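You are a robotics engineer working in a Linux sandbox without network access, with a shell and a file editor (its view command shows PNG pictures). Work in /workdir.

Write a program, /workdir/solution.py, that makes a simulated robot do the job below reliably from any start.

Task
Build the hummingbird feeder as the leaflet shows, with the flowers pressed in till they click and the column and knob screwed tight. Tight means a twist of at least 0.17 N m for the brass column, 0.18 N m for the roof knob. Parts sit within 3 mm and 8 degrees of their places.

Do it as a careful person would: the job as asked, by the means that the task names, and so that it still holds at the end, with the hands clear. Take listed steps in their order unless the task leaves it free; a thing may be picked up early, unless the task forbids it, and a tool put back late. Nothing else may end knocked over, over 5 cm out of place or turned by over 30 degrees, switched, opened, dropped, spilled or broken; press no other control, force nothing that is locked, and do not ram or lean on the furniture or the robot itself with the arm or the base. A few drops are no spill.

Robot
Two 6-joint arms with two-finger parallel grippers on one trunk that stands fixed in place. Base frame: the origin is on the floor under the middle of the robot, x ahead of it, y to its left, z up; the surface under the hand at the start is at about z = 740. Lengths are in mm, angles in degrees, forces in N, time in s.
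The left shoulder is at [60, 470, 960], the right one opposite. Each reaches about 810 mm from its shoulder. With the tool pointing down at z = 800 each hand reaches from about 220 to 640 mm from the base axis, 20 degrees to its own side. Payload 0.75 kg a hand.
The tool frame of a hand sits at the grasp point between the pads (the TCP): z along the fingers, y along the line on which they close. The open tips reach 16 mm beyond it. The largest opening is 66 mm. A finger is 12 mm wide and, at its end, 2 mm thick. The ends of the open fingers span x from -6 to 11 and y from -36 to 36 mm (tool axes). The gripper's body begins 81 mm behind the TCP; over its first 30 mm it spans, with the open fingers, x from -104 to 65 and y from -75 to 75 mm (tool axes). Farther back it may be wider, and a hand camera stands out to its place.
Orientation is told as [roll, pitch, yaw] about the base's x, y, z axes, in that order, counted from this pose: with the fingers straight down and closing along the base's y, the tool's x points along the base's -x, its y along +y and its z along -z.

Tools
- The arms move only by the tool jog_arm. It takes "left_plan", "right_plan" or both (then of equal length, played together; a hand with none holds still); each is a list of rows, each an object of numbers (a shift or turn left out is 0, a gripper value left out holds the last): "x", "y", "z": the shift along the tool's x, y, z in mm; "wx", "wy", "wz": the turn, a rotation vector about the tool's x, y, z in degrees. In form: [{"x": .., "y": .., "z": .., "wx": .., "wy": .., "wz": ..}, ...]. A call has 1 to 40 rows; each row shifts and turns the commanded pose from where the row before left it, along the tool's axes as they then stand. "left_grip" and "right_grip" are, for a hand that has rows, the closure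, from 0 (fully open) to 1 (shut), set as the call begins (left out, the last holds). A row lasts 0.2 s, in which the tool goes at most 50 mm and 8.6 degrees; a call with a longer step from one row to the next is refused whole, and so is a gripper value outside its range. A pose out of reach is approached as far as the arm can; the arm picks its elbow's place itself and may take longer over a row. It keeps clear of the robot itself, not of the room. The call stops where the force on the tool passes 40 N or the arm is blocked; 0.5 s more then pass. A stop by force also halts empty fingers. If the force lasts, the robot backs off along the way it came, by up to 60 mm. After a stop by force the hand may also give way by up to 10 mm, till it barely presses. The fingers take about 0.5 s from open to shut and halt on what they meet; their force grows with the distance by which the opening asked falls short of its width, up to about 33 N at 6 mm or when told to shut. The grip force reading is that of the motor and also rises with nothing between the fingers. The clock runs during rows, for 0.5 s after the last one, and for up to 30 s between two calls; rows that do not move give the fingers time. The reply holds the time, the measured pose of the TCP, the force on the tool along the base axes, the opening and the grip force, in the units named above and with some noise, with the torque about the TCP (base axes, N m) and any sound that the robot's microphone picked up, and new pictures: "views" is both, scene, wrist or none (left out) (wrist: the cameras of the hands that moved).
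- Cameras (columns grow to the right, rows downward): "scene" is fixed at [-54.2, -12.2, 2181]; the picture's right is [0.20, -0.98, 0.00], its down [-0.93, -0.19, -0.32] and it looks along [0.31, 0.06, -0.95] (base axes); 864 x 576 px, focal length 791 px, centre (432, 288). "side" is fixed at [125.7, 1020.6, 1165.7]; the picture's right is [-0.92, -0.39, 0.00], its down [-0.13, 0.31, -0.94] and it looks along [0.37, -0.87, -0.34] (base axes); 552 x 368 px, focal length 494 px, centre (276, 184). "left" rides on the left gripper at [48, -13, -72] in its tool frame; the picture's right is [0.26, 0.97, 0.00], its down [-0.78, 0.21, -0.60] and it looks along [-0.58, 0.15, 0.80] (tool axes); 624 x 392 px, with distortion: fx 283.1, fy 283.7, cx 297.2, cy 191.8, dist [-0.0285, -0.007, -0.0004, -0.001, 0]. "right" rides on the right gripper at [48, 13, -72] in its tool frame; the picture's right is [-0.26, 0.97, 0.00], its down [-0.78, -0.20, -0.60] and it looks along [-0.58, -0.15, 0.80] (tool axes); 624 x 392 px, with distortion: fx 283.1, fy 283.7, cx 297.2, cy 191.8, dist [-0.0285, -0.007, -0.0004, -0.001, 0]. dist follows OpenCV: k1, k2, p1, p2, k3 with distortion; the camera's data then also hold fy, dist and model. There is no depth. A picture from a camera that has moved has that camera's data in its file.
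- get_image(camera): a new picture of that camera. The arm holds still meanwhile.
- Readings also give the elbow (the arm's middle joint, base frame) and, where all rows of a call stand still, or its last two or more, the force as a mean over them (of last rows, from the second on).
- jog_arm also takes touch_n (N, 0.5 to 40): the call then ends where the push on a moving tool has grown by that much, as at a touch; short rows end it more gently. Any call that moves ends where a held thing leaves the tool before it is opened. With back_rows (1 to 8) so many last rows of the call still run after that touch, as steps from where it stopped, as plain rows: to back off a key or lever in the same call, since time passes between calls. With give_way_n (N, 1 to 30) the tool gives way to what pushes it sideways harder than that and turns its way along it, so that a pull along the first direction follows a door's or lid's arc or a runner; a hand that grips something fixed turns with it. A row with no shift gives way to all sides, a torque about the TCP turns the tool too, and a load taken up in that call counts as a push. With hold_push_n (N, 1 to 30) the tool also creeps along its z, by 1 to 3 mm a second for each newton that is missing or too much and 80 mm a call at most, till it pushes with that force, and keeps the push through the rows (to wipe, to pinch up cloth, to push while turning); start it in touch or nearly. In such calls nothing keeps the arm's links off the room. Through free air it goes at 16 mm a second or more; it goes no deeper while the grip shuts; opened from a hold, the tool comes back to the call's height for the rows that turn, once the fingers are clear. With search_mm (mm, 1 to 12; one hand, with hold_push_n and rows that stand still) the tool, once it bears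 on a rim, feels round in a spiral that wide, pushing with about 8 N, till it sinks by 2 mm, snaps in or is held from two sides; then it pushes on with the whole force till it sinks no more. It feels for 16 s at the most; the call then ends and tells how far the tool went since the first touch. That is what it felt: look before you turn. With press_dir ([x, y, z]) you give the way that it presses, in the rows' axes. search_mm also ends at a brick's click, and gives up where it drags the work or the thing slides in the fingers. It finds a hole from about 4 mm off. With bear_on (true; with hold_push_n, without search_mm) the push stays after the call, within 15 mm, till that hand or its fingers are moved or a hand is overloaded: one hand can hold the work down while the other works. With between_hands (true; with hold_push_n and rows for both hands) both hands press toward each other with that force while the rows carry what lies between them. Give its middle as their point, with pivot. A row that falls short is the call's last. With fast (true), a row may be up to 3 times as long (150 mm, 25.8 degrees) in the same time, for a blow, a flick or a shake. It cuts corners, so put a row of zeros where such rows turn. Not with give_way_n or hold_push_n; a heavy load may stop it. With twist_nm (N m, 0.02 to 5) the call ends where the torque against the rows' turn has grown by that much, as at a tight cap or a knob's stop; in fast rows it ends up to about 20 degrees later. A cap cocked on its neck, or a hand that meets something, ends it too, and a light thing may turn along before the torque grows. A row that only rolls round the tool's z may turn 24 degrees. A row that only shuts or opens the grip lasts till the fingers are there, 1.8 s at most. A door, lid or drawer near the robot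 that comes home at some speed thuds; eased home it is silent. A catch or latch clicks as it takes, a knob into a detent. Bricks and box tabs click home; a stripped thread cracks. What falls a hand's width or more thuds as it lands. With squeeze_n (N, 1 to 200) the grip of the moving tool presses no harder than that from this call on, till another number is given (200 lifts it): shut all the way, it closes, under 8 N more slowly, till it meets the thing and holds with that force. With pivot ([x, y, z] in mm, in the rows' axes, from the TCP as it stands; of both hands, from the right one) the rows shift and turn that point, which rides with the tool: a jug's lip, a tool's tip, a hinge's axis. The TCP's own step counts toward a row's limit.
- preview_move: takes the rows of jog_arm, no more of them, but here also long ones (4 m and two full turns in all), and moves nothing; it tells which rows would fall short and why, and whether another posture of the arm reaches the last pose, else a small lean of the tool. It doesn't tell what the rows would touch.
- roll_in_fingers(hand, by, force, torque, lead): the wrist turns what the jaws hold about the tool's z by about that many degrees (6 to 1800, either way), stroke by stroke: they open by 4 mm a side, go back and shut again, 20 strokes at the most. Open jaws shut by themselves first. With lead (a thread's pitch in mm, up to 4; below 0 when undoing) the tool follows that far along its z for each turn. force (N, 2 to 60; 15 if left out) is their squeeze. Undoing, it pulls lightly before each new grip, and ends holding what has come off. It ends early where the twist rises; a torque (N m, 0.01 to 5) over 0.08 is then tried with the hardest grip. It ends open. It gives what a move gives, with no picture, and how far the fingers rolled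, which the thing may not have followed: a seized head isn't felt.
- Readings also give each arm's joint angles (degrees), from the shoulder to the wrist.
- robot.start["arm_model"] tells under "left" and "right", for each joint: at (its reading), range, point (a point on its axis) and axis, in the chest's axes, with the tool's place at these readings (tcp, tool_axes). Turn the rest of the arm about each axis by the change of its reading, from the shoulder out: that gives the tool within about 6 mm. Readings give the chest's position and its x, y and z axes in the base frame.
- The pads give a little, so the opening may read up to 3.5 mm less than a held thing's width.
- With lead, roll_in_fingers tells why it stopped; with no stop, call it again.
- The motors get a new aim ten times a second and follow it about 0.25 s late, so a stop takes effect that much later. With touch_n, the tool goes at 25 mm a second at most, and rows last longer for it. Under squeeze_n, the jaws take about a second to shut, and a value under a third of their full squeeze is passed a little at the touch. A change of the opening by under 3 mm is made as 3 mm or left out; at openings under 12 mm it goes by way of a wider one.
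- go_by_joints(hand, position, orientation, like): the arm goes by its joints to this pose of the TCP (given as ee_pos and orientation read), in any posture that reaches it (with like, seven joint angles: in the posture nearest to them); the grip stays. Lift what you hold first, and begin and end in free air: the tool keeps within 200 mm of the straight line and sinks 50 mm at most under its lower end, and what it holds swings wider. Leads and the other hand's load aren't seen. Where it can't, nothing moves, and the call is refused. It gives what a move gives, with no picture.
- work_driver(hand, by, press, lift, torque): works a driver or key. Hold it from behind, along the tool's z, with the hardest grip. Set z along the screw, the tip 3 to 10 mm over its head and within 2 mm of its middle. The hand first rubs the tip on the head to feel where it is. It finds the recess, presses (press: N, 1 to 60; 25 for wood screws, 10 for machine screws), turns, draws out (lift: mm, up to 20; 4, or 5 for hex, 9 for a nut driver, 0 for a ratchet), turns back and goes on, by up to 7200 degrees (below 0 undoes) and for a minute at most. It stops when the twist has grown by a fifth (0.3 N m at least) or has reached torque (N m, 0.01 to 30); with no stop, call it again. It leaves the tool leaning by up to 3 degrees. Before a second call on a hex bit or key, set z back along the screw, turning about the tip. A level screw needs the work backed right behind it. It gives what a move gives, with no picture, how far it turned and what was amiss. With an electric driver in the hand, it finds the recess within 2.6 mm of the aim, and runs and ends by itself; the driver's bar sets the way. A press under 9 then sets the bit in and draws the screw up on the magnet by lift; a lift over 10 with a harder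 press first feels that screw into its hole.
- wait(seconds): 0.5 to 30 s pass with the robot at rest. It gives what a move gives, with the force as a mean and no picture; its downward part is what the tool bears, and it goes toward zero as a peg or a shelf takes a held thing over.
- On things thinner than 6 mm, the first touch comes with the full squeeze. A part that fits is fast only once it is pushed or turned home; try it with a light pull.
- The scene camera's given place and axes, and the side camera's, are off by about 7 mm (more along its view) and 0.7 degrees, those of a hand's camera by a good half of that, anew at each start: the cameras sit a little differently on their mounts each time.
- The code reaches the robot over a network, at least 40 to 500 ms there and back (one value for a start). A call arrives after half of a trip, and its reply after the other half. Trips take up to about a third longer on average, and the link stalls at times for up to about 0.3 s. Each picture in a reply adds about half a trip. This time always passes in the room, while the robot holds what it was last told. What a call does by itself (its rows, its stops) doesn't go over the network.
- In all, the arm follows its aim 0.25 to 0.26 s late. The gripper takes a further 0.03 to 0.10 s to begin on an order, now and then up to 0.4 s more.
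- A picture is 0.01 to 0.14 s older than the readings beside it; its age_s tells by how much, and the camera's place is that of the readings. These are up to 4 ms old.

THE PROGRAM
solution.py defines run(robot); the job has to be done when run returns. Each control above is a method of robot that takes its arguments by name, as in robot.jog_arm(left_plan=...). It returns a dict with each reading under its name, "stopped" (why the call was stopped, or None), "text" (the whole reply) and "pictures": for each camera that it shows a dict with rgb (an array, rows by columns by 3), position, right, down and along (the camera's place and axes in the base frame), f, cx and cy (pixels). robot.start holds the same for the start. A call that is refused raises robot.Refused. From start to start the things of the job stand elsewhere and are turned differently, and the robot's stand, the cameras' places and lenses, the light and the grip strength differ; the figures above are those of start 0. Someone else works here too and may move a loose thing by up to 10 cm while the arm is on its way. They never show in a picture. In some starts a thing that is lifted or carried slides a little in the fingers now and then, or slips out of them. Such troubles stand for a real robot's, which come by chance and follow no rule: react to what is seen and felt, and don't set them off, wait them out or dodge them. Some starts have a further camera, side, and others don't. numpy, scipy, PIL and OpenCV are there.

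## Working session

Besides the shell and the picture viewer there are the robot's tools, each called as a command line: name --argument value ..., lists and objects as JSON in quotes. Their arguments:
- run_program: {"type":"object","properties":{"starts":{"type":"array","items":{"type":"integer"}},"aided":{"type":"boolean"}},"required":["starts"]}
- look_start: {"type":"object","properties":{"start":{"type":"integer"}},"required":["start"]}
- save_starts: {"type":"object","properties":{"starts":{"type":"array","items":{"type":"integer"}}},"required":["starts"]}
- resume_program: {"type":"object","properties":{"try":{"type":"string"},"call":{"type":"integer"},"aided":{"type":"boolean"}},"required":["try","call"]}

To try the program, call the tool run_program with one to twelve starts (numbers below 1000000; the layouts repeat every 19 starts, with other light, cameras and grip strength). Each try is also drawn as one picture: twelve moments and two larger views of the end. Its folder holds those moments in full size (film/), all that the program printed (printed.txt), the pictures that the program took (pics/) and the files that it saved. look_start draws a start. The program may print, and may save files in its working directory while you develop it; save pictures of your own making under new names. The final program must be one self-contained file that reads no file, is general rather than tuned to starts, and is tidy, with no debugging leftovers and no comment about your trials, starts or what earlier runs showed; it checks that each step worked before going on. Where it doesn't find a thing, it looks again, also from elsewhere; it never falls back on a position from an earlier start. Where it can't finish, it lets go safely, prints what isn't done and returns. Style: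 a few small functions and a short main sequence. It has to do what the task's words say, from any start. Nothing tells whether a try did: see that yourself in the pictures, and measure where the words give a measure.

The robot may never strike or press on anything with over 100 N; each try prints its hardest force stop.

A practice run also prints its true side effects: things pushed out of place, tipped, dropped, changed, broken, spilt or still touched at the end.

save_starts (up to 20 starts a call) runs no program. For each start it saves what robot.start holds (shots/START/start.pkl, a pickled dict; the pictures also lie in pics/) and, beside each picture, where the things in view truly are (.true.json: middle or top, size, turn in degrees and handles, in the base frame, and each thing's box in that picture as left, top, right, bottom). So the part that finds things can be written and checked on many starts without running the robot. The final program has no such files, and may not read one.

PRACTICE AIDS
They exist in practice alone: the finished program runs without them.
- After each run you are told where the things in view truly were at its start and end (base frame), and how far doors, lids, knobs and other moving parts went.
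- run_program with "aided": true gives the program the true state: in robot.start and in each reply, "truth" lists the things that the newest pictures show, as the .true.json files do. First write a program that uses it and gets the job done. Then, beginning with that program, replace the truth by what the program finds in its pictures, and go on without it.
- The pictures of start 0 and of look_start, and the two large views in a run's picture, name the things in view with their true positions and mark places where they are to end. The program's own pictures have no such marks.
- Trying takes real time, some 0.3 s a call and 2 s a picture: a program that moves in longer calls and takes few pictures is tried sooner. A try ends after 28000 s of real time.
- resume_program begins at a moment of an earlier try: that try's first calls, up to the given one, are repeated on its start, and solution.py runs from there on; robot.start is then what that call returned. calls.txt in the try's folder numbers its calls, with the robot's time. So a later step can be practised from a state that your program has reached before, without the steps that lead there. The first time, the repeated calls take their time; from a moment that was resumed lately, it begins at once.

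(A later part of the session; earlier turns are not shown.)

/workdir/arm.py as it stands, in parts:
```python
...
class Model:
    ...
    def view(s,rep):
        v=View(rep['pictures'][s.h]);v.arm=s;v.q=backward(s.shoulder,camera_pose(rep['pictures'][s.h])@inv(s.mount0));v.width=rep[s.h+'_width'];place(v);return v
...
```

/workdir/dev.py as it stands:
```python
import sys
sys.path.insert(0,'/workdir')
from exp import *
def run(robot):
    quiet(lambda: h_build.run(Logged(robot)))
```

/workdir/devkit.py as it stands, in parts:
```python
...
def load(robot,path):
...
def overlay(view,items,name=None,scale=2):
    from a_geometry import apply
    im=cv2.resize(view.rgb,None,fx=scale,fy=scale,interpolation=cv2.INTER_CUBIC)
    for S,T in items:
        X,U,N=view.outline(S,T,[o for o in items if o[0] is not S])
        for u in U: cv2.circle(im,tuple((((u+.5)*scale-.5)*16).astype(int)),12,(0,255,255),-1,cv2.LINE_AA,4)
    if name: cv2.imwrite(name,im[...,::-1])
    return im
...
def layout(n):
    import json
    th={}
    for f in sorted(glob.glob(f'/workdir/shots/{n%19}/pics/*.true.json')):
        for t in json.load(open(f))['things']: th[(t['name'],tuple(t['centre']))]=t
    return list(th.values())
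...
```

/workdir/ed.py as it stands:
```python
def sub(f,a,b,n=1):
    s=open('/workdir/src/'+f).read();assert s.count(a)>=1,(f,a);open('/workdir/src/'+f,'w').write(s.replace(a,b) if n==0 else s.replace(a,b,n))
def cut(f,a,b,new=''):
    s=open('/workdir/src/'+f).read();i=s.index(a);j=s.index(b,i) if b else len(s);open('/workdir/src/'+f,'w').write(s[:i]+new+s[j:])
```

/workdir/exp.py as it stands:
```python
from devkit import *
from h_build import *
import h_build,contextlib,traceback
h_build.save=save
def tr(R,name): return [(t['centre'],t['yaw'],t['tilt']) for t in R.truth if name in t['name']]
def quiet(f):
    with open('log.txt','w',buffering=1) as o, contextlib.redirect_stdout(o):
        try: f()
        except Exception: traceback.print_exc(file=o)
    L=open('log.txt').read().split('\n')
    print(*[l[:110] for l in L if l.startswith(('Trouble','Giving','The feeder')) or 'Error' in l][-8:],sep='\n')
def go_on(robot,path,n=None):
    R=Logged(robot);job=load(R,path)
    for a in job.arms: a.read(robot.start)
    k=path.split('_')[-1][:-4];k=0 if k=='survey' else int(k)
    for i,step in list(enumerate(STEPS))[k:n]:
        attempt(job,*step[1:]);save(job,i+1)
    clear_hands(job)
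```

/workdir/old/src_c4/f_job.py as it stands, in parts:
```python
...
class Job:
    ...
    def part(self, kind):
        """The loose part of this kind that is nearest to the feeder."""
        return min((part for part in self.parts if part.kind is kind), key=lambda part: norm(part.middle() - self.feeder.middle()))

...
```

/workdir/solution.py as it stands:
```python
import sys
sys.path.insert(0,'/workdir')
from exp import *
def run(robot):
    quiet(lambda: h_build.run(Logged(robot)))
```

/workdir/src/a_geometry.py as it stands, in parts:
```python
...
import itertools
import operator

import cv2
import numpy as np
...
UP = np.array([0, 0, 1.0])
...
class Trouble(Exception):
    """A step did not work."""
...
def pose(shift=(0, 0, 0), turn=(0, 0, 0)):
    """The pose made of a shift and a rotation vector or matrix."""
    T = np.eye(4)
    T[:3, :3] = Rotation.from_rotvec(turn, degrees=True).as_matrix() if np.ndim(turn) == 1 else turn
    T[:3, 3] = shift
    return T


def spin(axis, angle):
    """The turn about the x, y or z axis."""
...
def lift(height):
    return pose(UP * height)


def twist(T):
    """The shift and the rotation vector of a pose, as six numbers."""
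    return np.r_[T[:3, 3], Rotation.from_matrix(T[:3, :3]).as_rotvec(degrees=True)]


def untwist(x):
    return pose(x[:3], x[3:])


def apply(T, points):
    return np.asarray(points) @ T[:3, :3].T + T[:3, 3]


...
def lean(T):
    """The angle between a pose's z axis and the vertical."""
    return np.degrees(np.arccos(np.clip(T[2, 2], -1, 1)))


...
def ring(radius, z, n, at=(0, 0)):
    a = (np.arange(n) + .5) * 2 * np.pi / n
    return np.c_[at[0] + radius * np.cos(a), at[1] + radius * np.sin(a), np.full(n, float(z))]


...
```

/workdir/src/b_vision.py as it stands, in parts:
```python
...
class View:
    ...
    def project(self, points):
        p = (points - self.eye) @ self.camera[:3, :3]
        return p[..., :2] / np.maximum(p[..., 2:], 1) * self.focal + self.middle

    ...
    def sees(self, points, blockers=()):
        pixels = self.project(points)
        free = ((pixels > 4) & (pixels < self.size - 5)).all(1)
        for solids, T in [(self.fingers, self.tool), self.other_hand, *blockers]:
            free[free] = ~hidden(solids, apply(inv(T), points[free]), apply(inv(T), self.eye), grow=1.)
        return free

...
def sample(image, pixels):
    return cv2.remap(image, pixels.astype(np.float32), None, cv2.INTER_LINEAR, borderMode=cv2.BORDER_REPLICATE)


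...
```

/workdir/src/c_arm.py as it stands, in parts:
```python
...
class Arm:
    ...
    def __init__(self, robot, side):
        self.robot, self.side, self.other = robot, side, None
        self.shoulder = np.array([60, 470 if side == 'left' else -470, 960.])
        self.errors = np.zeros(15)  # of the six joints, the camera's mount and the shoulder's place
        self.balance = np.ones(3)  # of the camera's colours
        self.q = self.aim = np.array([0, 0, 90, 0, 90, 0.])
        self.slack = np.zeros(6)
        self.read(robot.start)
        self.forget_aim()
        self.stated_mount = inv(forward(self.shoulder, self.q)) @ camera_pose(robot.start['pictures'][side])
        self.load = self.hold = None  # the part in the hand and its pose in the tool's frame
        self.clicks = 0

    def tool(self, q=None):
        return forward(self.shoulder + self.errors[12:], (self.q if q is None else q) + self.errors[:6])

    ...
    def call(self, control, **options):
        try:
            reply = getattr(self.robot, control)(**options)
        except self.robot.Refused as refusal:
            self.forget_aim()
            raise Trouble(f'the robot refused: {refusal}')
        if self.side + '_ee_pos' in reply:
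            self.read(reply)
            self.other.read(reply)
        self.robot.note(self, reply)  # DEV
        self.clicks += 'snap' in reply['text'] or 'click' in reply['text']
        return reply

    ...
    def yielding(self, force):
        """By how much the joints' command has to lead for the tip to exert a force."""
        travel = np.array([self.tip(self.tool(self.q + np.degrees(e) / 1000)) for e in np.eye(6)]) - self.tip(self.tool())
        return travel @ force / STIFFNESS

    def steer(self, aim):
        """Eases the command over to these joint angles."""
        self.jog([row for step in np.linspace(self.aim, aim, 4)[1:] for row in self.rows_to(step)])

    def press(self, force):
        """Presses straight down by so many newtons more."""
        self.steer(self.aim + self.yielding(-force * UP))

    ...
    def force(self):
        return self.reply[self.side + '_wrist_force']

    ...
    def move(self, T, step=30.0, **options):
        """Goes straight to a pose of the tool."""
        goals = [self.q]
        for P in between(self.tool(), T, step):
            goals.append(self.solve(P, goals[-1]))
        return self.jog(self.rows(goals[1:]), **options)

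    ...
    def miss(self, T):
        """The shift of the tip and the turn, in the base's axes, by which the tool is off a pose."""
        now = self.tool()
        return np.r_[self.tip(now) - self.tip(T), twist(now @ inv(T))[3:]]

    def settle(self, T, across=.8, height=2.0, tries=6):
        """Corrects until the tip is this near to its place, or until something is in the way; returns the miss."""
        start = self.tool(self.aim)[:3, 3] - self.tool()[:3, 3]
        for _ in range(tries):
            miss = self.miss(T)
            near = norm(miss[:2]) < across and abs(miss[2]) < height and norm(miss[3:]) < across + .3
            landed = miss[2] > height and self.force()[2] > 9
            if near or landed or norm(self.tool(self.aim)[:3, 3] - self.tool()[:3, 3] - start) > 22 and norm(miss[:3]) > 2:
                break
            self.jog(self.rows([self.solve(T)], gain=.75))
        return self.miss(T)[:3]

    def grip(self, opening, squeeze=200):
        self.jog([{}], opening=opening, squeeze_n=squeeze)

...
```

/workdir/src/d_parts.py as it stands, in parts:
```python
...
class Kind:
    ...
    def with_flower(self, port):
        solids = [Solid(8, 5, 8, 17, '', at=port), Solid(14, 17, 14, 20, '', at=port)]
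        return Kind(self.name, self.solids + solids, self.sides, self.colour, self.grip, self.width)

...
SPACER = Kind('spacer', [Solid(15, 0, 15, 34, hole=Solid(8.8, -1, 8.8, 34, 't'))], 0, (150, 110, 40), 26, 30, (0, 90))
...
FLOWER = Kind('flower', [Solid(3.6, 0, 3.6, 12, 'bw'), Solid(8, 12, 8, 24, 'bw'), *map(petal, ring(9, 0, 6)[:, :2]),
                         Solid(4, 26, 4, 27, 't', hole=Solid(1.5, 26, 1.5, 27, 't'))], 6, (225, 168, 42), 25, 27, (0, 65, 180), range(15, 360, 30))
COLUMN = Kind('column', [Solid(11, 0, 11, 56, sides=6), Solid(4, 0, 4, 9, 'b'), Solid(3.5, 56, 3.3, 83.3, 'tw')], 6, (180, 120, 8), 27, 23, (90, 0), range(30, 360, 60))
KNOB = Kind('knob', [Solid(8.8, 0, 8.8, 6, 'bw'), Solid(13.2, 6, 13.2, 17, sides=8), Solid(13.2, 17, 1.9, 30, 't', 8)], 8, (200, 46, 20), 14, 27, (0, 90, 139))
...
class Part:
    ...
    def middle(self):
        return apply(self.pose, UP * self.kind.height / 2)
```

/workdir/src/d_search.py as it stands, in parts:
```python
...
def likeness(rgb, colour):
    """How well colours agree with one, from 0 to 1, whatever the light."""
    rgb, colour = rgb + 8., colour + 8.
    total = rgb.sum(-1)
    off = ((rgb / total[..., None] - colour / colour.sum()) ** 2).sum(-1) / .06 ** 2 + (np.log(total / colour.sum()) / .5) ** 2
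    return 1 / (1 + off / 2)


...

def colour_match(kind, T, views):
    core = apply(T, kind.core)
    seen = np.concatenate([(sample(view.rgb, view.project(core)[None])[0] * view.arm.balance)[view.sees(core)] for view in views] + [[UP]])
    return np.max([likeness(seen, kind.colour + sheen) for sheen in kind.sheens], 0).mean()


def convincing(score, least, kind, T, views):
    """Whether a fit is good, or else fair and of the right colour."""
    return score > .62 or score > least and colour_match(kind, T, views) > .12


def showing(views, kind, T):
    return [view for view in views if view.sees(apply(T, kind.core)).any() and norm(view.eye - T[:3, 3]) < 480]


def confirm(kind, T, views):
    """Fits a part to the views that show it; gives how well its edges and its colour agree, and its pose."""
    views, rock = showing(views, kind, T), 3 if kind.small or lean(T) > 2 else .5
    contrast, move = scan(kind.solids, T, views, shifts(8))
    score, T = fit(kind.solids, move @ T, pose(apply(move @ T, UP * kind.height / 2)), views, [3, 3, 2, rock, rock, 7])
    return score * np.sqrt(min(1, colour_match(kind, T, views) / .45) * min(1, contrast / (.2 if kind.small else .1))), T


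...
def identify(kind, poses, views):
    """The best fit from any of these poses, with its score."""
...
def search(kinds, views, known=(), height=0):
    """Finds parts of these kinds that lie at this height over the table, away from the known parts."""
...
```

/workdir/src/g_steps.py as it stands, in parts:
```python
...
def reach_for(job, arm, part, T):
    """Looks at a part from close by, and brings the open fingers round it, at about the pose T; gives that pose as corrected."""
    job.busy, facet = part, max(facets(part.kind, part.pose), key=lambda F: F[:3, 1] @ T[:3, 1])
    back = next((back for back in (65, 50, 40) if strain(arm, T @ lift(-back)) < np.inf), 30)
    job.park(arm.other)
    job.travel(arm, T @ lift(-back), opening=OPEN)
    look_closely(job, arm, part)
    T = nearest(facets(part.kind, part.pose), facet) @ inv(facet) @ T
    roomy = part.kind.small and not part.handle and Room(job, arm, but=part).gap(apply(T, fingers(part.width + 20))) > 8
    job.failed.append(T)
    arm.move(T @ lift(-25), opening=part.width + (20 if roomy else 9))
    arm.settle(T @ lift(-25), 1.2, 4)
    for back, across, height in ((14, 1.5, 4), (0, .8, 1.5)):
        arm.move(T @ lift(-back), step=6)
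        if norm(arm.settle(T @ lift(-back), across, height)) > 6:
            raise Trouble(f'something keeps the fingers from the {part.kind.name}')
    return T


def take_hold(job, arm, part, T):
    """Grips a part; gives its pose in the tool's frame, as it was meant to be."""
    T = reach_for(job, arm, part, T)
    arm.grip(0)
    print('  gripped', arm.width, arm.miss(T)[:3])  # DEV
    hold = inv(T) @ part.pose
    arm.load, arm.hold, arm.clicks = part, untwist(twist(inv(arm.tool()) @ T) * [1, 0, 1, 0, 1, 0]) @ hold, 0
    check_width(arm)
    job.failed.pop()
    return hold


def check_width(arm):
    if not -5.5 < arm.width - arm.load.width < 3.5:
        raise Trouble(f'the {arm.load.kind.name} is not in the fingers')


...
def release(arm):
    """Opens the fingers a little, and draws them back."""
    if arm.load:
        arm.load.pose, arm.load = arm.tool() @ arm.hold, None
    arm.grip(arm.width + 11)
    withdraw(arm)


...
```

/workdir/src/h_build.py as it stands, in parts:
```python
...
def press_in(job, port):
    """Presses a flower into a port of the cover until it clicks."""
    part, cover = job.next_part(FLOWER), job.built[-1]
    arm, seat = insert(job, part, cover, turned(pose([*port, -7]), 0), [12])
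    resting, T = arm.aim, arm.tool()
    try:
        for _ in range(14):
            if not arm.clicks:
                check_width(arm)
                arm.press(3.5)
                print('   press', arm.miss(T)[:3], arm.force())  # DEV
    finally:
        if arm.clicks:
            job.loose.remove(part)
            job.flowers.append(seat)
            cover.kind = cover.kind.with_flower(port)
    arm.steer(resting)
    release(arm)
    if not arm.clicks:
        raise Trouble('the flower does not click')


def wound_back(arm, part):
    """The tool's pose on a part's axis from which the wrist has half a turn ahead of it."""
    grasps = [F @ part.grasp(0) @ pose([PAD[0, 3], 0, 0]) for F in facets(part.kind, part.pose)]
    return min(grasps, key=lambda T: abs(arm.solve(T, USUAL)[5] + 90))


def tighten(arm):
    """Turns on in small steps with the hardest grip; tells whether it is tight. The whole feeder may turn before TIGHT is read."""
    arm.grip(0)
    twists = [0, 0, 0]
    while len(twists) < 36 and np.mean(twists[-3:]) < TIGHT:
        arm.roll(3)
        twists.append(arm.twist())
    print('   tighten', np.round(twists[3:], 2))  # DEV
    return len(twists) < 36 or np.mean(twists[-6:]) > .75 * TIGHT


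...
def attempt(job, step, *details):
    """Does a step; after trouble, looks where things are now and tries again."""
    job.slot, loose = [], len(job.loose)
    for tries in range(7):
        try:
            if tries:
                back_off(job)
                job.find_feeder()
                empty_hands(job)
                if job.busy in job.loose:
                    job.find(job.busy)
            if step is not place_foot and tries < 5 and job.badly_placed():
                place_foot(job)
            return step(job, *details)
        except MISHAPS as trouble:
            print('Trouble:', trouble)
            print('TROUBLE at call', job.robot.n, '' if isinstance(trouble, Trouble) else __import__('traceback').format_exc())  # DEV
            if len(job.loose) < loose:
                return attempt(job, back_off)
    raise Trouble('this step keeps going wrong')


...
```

```bash
cd /workdir; python - <<'E'
from ed import *
sub('c_arm.py','''        self.clicks = 0
''','''        self.latched = False  # whether the last thing heard was a part snapping in, not popping out
''')
sub('c_arm.py','''        self.clicks += 'snap' in reply['text'] or 'click' in reply['text']
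''','''        for sound in re.findall(r'\\b(snap|click|pop)\\b', reply['text']):
            self.latched = sound != 'pop'
''')
sub('a_geometry.py','import operator\n','import operator\nimport re\n')
sub('c_arm.py','''        start = self.tool(self.aim)[:3, 3] - self.tool()[:3, 3]
''','''        lag = lambda: self.tool(self.aim - self.slack)[:3, 3] - self.tool()[:3, 3]
        start = lag()
''')
sub('c_arm.py','''norm(self.tool(self.aim)[:3, 3] - self.tool()[:3, 3] - start) > 22 and''','''norm(lag() - start) > 15 and''')
sub('g_steps.py','''    arm.move(T @ lift(-25), opening=part.width + (20 if roomy else 9))
    arm.settle(T @ lift(-25), 1.2, 4)
    for back, across, height in ((14, 1.5, 4), (0, .8, 1.5)):
''','''    arm.move(T @ lift(-12 - back / 2), opening=part.width + (20 if roomy else 9))
    for back, across, height in ((25, 1.5, 4), (14, 1.5, 4), (0, .8, 1.5)):
''')
sub('g_steps.py','''    arm.grip(0)
    print('  gripped', arm.width, arm.miss(T)[:3])  # DEV
''','''    if part.kind.small:
        arm.grip(0, squeeze=5)
        print('  touched', arm.width, arm.reply[arm.side + '_finger_force'])  # DEV
    arm.grip(0)
    print('  gripped', arm.width, arm.miss(T)[:3], arm.reply[arm.side + '_finger_force'])  # DEV
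''')
sub('g_steps.py',"arm.load, arm.hold, arm.clicks = part, untwist(twist(inv(arm.tool()) @ T) * [1, 0, 1, 0, 1, 0]) @ hold, 0","arm.load, arm.hold, arm.latched = part, untwist(twist(inv(arm.tool()) @ T) * [1, 0, 1, 0, 1, 0]) @ hold, False")
cut('h_build.py','    resting, T = arm.aim, arm.tool()','def wound_back','''    lead = arm.aim - arm.q
    T = arm.tool()  # DEV
    try:
        for _ in range(14):
            if not arm.latched:
                check_width(arm)
                arm.press(3.5)
                print('   press', arm.miss(T)[:3], arm.force())  # DEV
        arm.steer(arm.q + lead + arm.yielding(-2 * UP))
        print('   eased', arm.miss(T)[:3], arm.force())  # DEV
        release(arm)
    finally:
        if arm.latched:
            job.loose.remove(part)
            job.flowers.append(seat)
            cover.kind = cover.kind.with_flower(port)
    if not arm.latched:
        raise Trouble('the flower does not click')


''')
sub('h_build.py','for tries in range(7):','for tries in range(10):')
E
sed -n 45,75p src/h_build.py; cat ed.py
cat > t53.py <<'E'
from devkit import *
from h_build import *
from mont import mont
ims=[]
for run in sys.argv[1:]:
    job=load(None,f'runs/{run}/state_survey.pkl');V=job.views
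    known=[p for p in job.built+job.loose if p.kind is not FLOWER]
    P=search([FLOWER]*4,V,known)
    for s,p in search.options:
        vs=showing(V,FLOWER,p.pose)
        print(run,round(s,2),p.middle().round(),round(lean(p.pose)),round(colour_match(FLOWER,p.pose,vs),2),len(vs))
        if .5<s<.66:
            row=[]
            for v in (vs*6)[:6]:
                u=v.project(p.middle());im=overlay(v,[(FLOWER.solids,p.pose)],scale=4)
                row.append(cv2.getRectSubPix(im,(200,200),tuple(map(float,u*4))))
            ims.append(np.hstack(row))
cv2.imwrite('v/m.png',np.vstack(ims)[...,::-1])
print([(t['centre'],t['tilt']) for t in layout(24) if 'flower' in t['name']])
E
python t53.py 045_start24 046_start24
```

```text
    job.add(part, level, [arm.look(), arm.other.look()])


def press_in(job, port):
    """Presses a flower into a port of the cover until it clicks."""
    part, cover = job.next_part(FLOWER), job.built[-1]
    arm, seat = insert(job, part, cover, turned(pose([*port, -7]), 0), [12])
    lead = arm.aim - arm.q
    T = arm.tool()  # DEV
    try:
        for _ in range(14):
            if not arm.latched:
                check_width(arm)
                arm.press(3.5)
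                print('   press', arm.miss(T)[:3], arm.force())  # DEV
        arm.steer(arm.q + lead + arm.yielding(-2 * UP))
        print('   eased', arm.miss(T)[:3], arm.force())  # DEV
        release(arm)
    finally:
        if arm.latched:
            job.loose.remove(part)
            job.flowers.append(seat)
            cover.kind = cover.kind.with_flower(port)
    if not arm.latched:
        raise Trouble('the flower does not click')


def wound_back(arm, part):
    """The tool's pose on a part's axis from which the wrist has half a turn ahead of it."""
    grasps = [F @ part.grasp(0) @ pose([PAD[0, 3], 0, 0]) for F in facets(part.kind, part.pose)]
    return min(grasps, key=lambda T: abs(arm.solve(T, USUAL)[5] + 90))
def sub(f,a,b,n=1):
    s=open('/workdir/src/'+f).read();assert s.count(a)>=1,(f,a);open('/workdir/src/'+f,'w').write(s.replace(a,b) if n==0 else s.replace(a,b,n))
def cut(f,a,b,new=''):
    s=open('/workdir/src/'+f).read();i=s.index(a);j=s.index(b,i) if b else len(s);open('/workdir/src/'+f,'w').write(s[:i]+new+s[j:])
045_start24 0.69 [ 331. -224.  755.] 3 0.47 3
045_start24 0.69 [ 314. -459.  755.] 2 0.48 6
045_start24 0.71 [ 308. -132.  757.] 1 0.47 4
045_start24 0.62 [ 410. -199.  751.] 66 0.63 4
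045_start24 0.29 [ 386. -317.  749.] 66 0.47 4
045_start24 0.37 [ 384. -278.  759.] 67 0.4 4
045_start24 0.19 [ 395. -542.  748.] 66 0.29 5
045_start24 0.55 [ 393. -613.  755.] 3 0.53 2
045_start24 0.22 [ 382. -328.  758.] 65 0.6 4
045_start24 0.29 [ 385. -407.  757.] 66 0.49 3
045_start24 0.16 [ 508. -505.  763.] 177 0.5 4
045_start24 0.25 [ 266. -323.  749.] 64 0.35 4
045_start24 0.11 [ 528. -521.  761.] 69 0.15 4
045_start24 0.2 [ 356. -421.  748.] 66 0.52 4
045_start24 0.14 [ 368. -509.  749.] 65 0.56 5
045_start24 0.3 [ 386. -156.  743.] 69 0.56 5
045_start24 0.25 [ 394. -538.  756.] 67 0.41 5
045_start24 0.25 [ 357. -165.  748.] 64 0.62 4
046_start24 0.74 [ 307. -132.  754.] 1 0.49 5
046_start24 0.68 [ 313. -458.  755.] 2 0.48 4
046_start24 0.71 [ 330. -224.  756.] 4 0.47 4
046_start24 0.58 [ 409. -200.  749.] 65 0.62 3
046_start24 0.17 [ 386. -321.  762.] 179 0.63 4
046_start24 0.35 [ 383. -277.  760.] 72 0.43 3
046_start24 0.2 [ 366. -504.  756.] 65 0.52 4
046_start24 0.23 [ 379. -330.  760.] 64 0.56 4
046_start24 0.39 [ 312. -454.  757.] 63 0.48 4
046_start24 0.27 [ 384. -410.  757.] 69 0.53 4
046_start24 0.27 [ 270. -324.  746.] 72 0.38 4
046_start24 0.16 [ 371. -600.  757.] 68 0.54 2
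046_start24 0.23 [ 376. -419.  750.] 72 0.53 4
046_start24 0.25 [ 383. -156.  746.] 77 0.59 5
046_start24 0.15 [ 353. -417.  757.] 67 0.56 5
046_start24 0.17 [ 390. -536.  757.] 65 0.24 3
046_start24 0.18 [ 531. -511.  757.] 63 0.35 3
046_start24 0.18 [ 355. -349.  761.] 171 0.65 5
[([324.0, -224.0, 753.0], 0), ([303.0, -132.0, 753.0], 0), ([307.0, -458.0, 753.0], 0), ([404.0, -200.0, 749.0], 65)]
```

View /workdir/v/m.png

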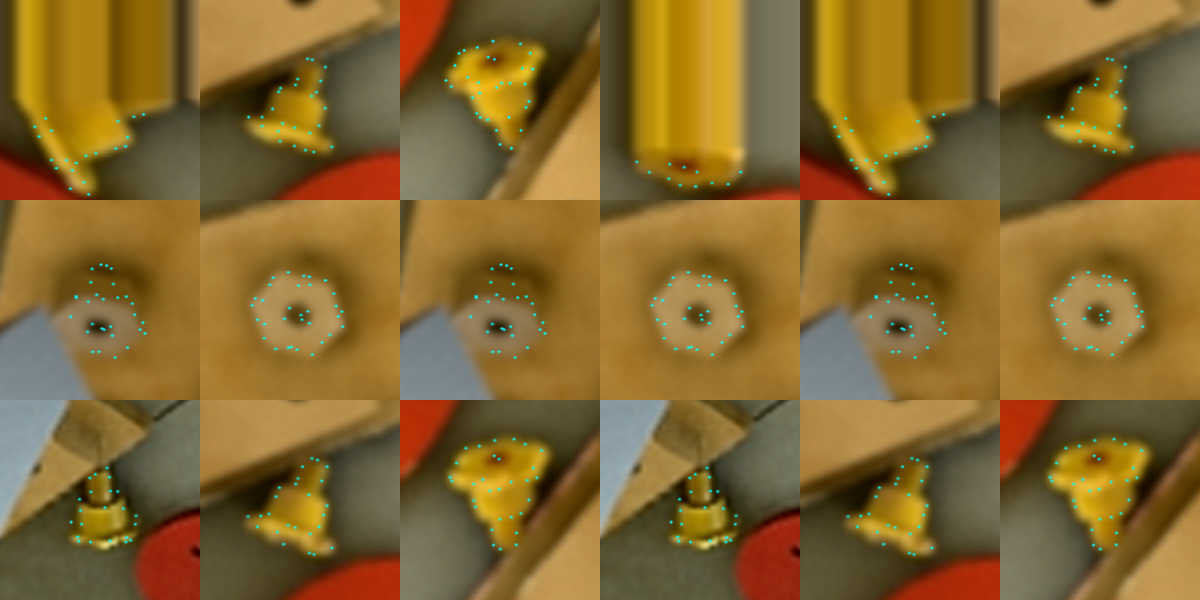

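```bash
cd /workdir; cat /tmp/o0 /tmp/o1 | grep -E "^04(5_start(31|35)|6)"; python - <<'E'
from devkit import *
print({t['name'] for t in layout(5)})
E
cat > t54.py <<'E'
from devkit import *
from h_build import *
def hue(c): c=c.astype(float);return (c[:,0]-c[:,1])/(c[:,0]-c[:,2]+25)
def heart(T,V):
    out=[]
    for r,z in ((2.8,27),(9,26.6)):
        P=apply(T,ring(r,z,6))
        c=np.concatenate([(sample(v.rgb,v.project(P)[None])[0]*v.arm.balance)[v.sees(P)] for v in V]+[[UP]])
        out.append(np.median(hue(c)))
    return out
for f in sorted(glob.glob('runs/04[456]_*/state_survey.pkl')):
    job=load(None,f);V=job.views;n=int(f.split('start')[1].split('/')[0])
    s=' '.join('%.2f/%.2f'%tuple(heart(p.pose,showing(V,FLOWER,p.pose))) for p in job.loose if p.kind is FLOWER and lean(p.pose)<20)
    s2=''
    for t in layout(n):
        if 'nut' in t['name']:
            T=pose([*t['centre'][:2],741]);vs=showing(V,FLOWER,T)
            if vs:
                sc,T=identify(FLOWER,[T@spin('z',a) for a in (0,15,30,45)],V);s2+=' (%.2f) %.2f/%.2f'%(sc,*heart(T,vs))
    print(f[5:16],s,'|',s2,flush=True)
E
python t54.py
```

```text
045_start31 13 weak [(0.74, 'foot'), (0.76, 'knob'), (0.78, 'flow')] false []
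045_start35 13 weak [(0.63, 'foot'), (0.7, 'flow'), (0.72, 'perc')] false [(0.14, 'foot'), (0.16, 'foot')]
046_start21 13 weak [(0.66, 'foot'), (0.68, 'flow'), (0.71, 'basi')] false []
046_start27 13 weak [(0.62, 'perc'), (0.64, 'flow'), (0.66, 'colu')] false [(0.25, 'flow'), (0.26, 'flow'), (0.35, 'flow')]
046_start29 13 weak [(0.67, 'foot'), (0.7, 'flow'), (0.72, 'colu')] false []
046_start37 13 weak [(0.72, 'perc'), (0.74, 'foot'), (0.77, 'flow')] false []
046_start24 13 weak [(0.58, 'flow'), (0.63, 'colu'), (0.67, 'foot')] false [(0.27, 'flow'), (0.35, 'flow'), (0.38, 'colu')]
046_start28 13 weak [(0.65, 'foot'), (0.66, 'colu'), (0.71, 'flow')] false [(0.09, 'foot'), (0.24, 'foot')]
046_start30 13 weak [(0.7, 'foot'), (0.71, 'knob'), (0.72, 'flow')] false []
046_start39 13 weak [(0.71, 'foot'), (0.74, 'colu'), (0.75, 'flow')] false []
046_start45 13 weak [(0.65, 'foot'), (0.73, 'flow'), (0.73, 'flow')] false []
{'bamboo spacer', 'perch ring', 'hummingbird feeder leaflet', 'feeder foot', 'ant moat', 'nectar basin', 'brass column', 'shaft cap', 'feeder roof', 'roof knob', 'feeder cover', 'crab trap leaflet', 'feeder flower'}
044_start10 0.44/0.24 0.44/0.23 0.44/0.24 0.41/0.25 |  (0.51) 0.26/0.29
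044_start11 0.50/0.30 0.50/0.30 0.50/0.30 0.50/0.31 | 
044_start12 0.51/0.31 0.53/0.32 0.50/0.32 0.51/0.33 |  (0.50) 0.29/0.32
044_start13 0.46/0.30 0.44/0.27 0.43/0.27 0.44/0.28 |  (0.55) 0.30/0.35
044_start15 0.43/0.25 0.43/0.25 0.43/0.25 0.42/0.25 |  (0.58) 0.27/0.31
044_start17 0.49/0.29 0.48/0.29 0.48/0.29 0.48/0.28 |  (0.40) 0.29/0.30
044_start18 0.48/0.28 0.50/0.28 0.54/0.27 0.55/0.27 | 
044_start19 0.52/0.30 0.54/0.26 0.47/0.31 0.48/0.31 | 
044_start33 0.54/0.32 0.52/0.32 0.51/0.32 0.53/0.32 | 
044_start6/ 0.49/0.31 0.51/0.32 0.53/0.32 0.56/0.32 | 
044_start8/ 0.53/0.28 0.48/0.29 0.49/0.30 0.52/0.27 | 
044_start9/ 0.50/0.30 0.49/0.28 0.51/0.31 0.48/0.30 | 
045_start20 0.46/0.26 0.50/0.30 0.48/0.27 0.47/0.26 |  (0.58) 0.28/0.33
045_start21 0.50/0.29 0.52/0.29 0.43/0.22 0.43/0.12 |  (0.51) 0.28/0.32
045_start22 0.48/0.31 0.49/0.32 0.45/0.31 | 
045_start23 0.49/0.29 0.52/0.30 0.53/0.30 0.53/0.30 | 
045_start24 0.45/0.29 0.44/0.28 0.45/0.29 | 
045_start26 0.48/0.30 0.48/0.26 0.52/0.31 0.54/0.30 |  (0.49) 0.30/0.31
045_start31 0.51/0.32 0.53/0.27 0.54/0.26 0.54/0.25 |  (0.52) 0.29/0.31
045_start32 0.53/0.24 0.49/0.29 0.49/0.30 0.51/0.29 |  (0.52) 0.30/0.33
045_start35 0.47/0.31 0.53/0.31 0.53/0.32 0.54/0.31 |  (0.60) 0.30/0.33
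045_start36 0.54/0.33 0.53/0.32 0.54/0.31 0.55/0.29 |  (0.50) 0.30/0.32
046_start21 0.52/0.27 0.50/0.29 0.45/0.10 0.44/0.13 |  (0.49) 0.28/0.32
046_start24 0.46/0.29 0.45/0.29 0.43/0.29 | 
046_start27 0.45/0.27 0.43/0.27 0.48/0.28 0.44/0.26 | 
046_start28 0.47/0.26 0.44/0.27 0.47/0.27 0.45/0.27 | 
046_start29 0.44/0.24 0.46/0.24 0.49/0.25 0.42/0.25 |  (0.51) 0.25/0.29
046_start30 0.48/0.28 0.49/0.29 0.48/0.29 0.47/0.28 | 
046_start37 0.49/0.27 0.47/0.27 0.50/0.28 0.50/0.28 | 
046_start39 0.48/0.30 0.46/0.28 0.51/0.31 0.47/0.28 |  (0.56) 0.28/0.33
046_start41 0.46/0.25 0.45/0.27 0.41/0.26 | 
046_start45 0.49/0.27 0.48/0.26 0.52/0.30 0.56/0.31 |  (0.47) 0.32/0.33
```

```bash
cd /workdir; python - <<'E'
from ed import *
cut('d_search.py','def colour_match','def convincing','''def colours_at(points, views):
    return np.concatenate([(sample(view.rgb, view.project(points)[None])[0] * view.arm.balance)[view.sees(points)] for view in views] + [[UP]])


def colour_match(kind, T, views):
    """How well the views show a part's colour at this pose. A flower's red heart tells it from things of pale wood."""
    seen = colours_at(apply(T, kind.core), views)
    match = np.max([likeness(seen, kind.colour + sheen) for sheen in kind.sheens], 0).mean()
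    if kind is FLOWER and lean(T) < 30:
        red, green, blue = colours_at(apply(T, ring(2.8, kind.height, 6)), views).T
        match *= np.interp(np.median((red - green) / (np.abs(red - blue) + 25)), (.3, .39), (.3, 1))
    return match


''')
E
cat > t55.py <<'E'
# best look-alikes when the true parts are known
from devkit import *
from h_build import *
np.set_printoptions(legacy='1.25')
files=sorted(glob.glob('runs/04[456]_*/state_survey.pkl'))[int(sys.argv[1])::2]
for f in files:
    job=load(None,f);V=job.views;known=job.built+job.loose
    P=search([SPACER,COLUMN,KNOB,FLOWER],V,known)
    own=[round(confirm(FLOWER,p.pose,V)[0],2) for p in known if p.kind is FLOWER]
    print(f[5:16],min(own),[(round(s,2),p.kind.name[:4],*p.middle()[:2].round().astype(int),round(lean(p.pose))) for s,p in search.options if s>.42],flush=True)
E
(python t55.py 0 > /tmp/o0 2>&1 &  python t55.py 1 > /tmp/o1 2>&1 & ); sleep 570; cat /tmp/o0 /tmp/o1
```

```text
044_start10 0.68 []
044_start12 0.72 [(0.42, 'colu', 385, -136, 89)]
044_start15 0.71 [(0.42, 'spac', 602, 567, 92)]
044_start18 0.7 [(0.55, 'spac', 366, -275, 89)]
044_start33 0.74 [(0.48, 'spac', 598, -542, 92), (0.43, 'colu', 489, -559, 91)]
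044_start8/ 0.74 [(0.45, 'spac', 409, -250, 90)]
045_start20 0.76 [(0.46, 'spac', 371, -276, 90), (0.42, 'flow', 379, -179, 68)]
045_start22 0.7 []
045_start24 0.61 [(0.45, 'spac', 374, -304, 90)]
045_start31 0.78 [(0.42, 'colu', 387, -134, 91)]
045_start35 0.69 [(0.47, 'spac', 361, -274, 89)]
046_start21 0.67 [(0.42, 'spac', 416, -225, 92)]
046_start27 0.64 []
046_start29 0.7 []
044_start11 0.71 []
044_start13 0.69 []
044_start17 0.73 [(0.43, 'spac', 617, 522, 91)]
044_start19 0.71 [(0.53, 'colu', 388, -196, 88), (0.48, 'colu', 386, -159, 90), (0.42, 'colu', 626, -510, 91)]
044_start6/ 0.72 [(0.56, 'spac', 608, -545, 91)]
044_start9/ 0.74 []
045_start21 0.68 []
045_start23 0.73 [(0.43, 'colu', 618, -503, 90)]
045_start26 0.69 []
045_start32 0.77 [(0.42, 'spac', 369, -75, 93), (0.43, 'colu', 620, -499, 90), (0.44, 'colu', 627, -479, 90), (0.42, 'flow', 591, -483, 0)]
045_start36 0.75 [(0.45, 'spac', 421, -230, 92), (0.43, 'colu', 550, -602, 92), (0.45, 'colu', 616, 523, 3), (0.46, 'flow', 428, -401, 65)]
046_start24 0.6 [(0.42, 'spac', 372, -297, 92), (0.5, 'spac', 372, -244, 93), (0.48, 'spac', 372, -327, 94)]
046_start28 0.71 [(0.45, 'spac', 369, -255, 93), (0.48, 'spac', 369, -295, 87)]
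046_start30 0.7 []
046_start39 0.75 [(0.43, 'spac', 611, -542, 93), (0.47, 'spac', 369, -275, 89), (0.47, 'spac', 370, -130, 89), (0.42, 'flow', 379, -180, 67)]
```

```bash
cd /workdir; cp dev.py solution.py
```

```text
(no output)
```

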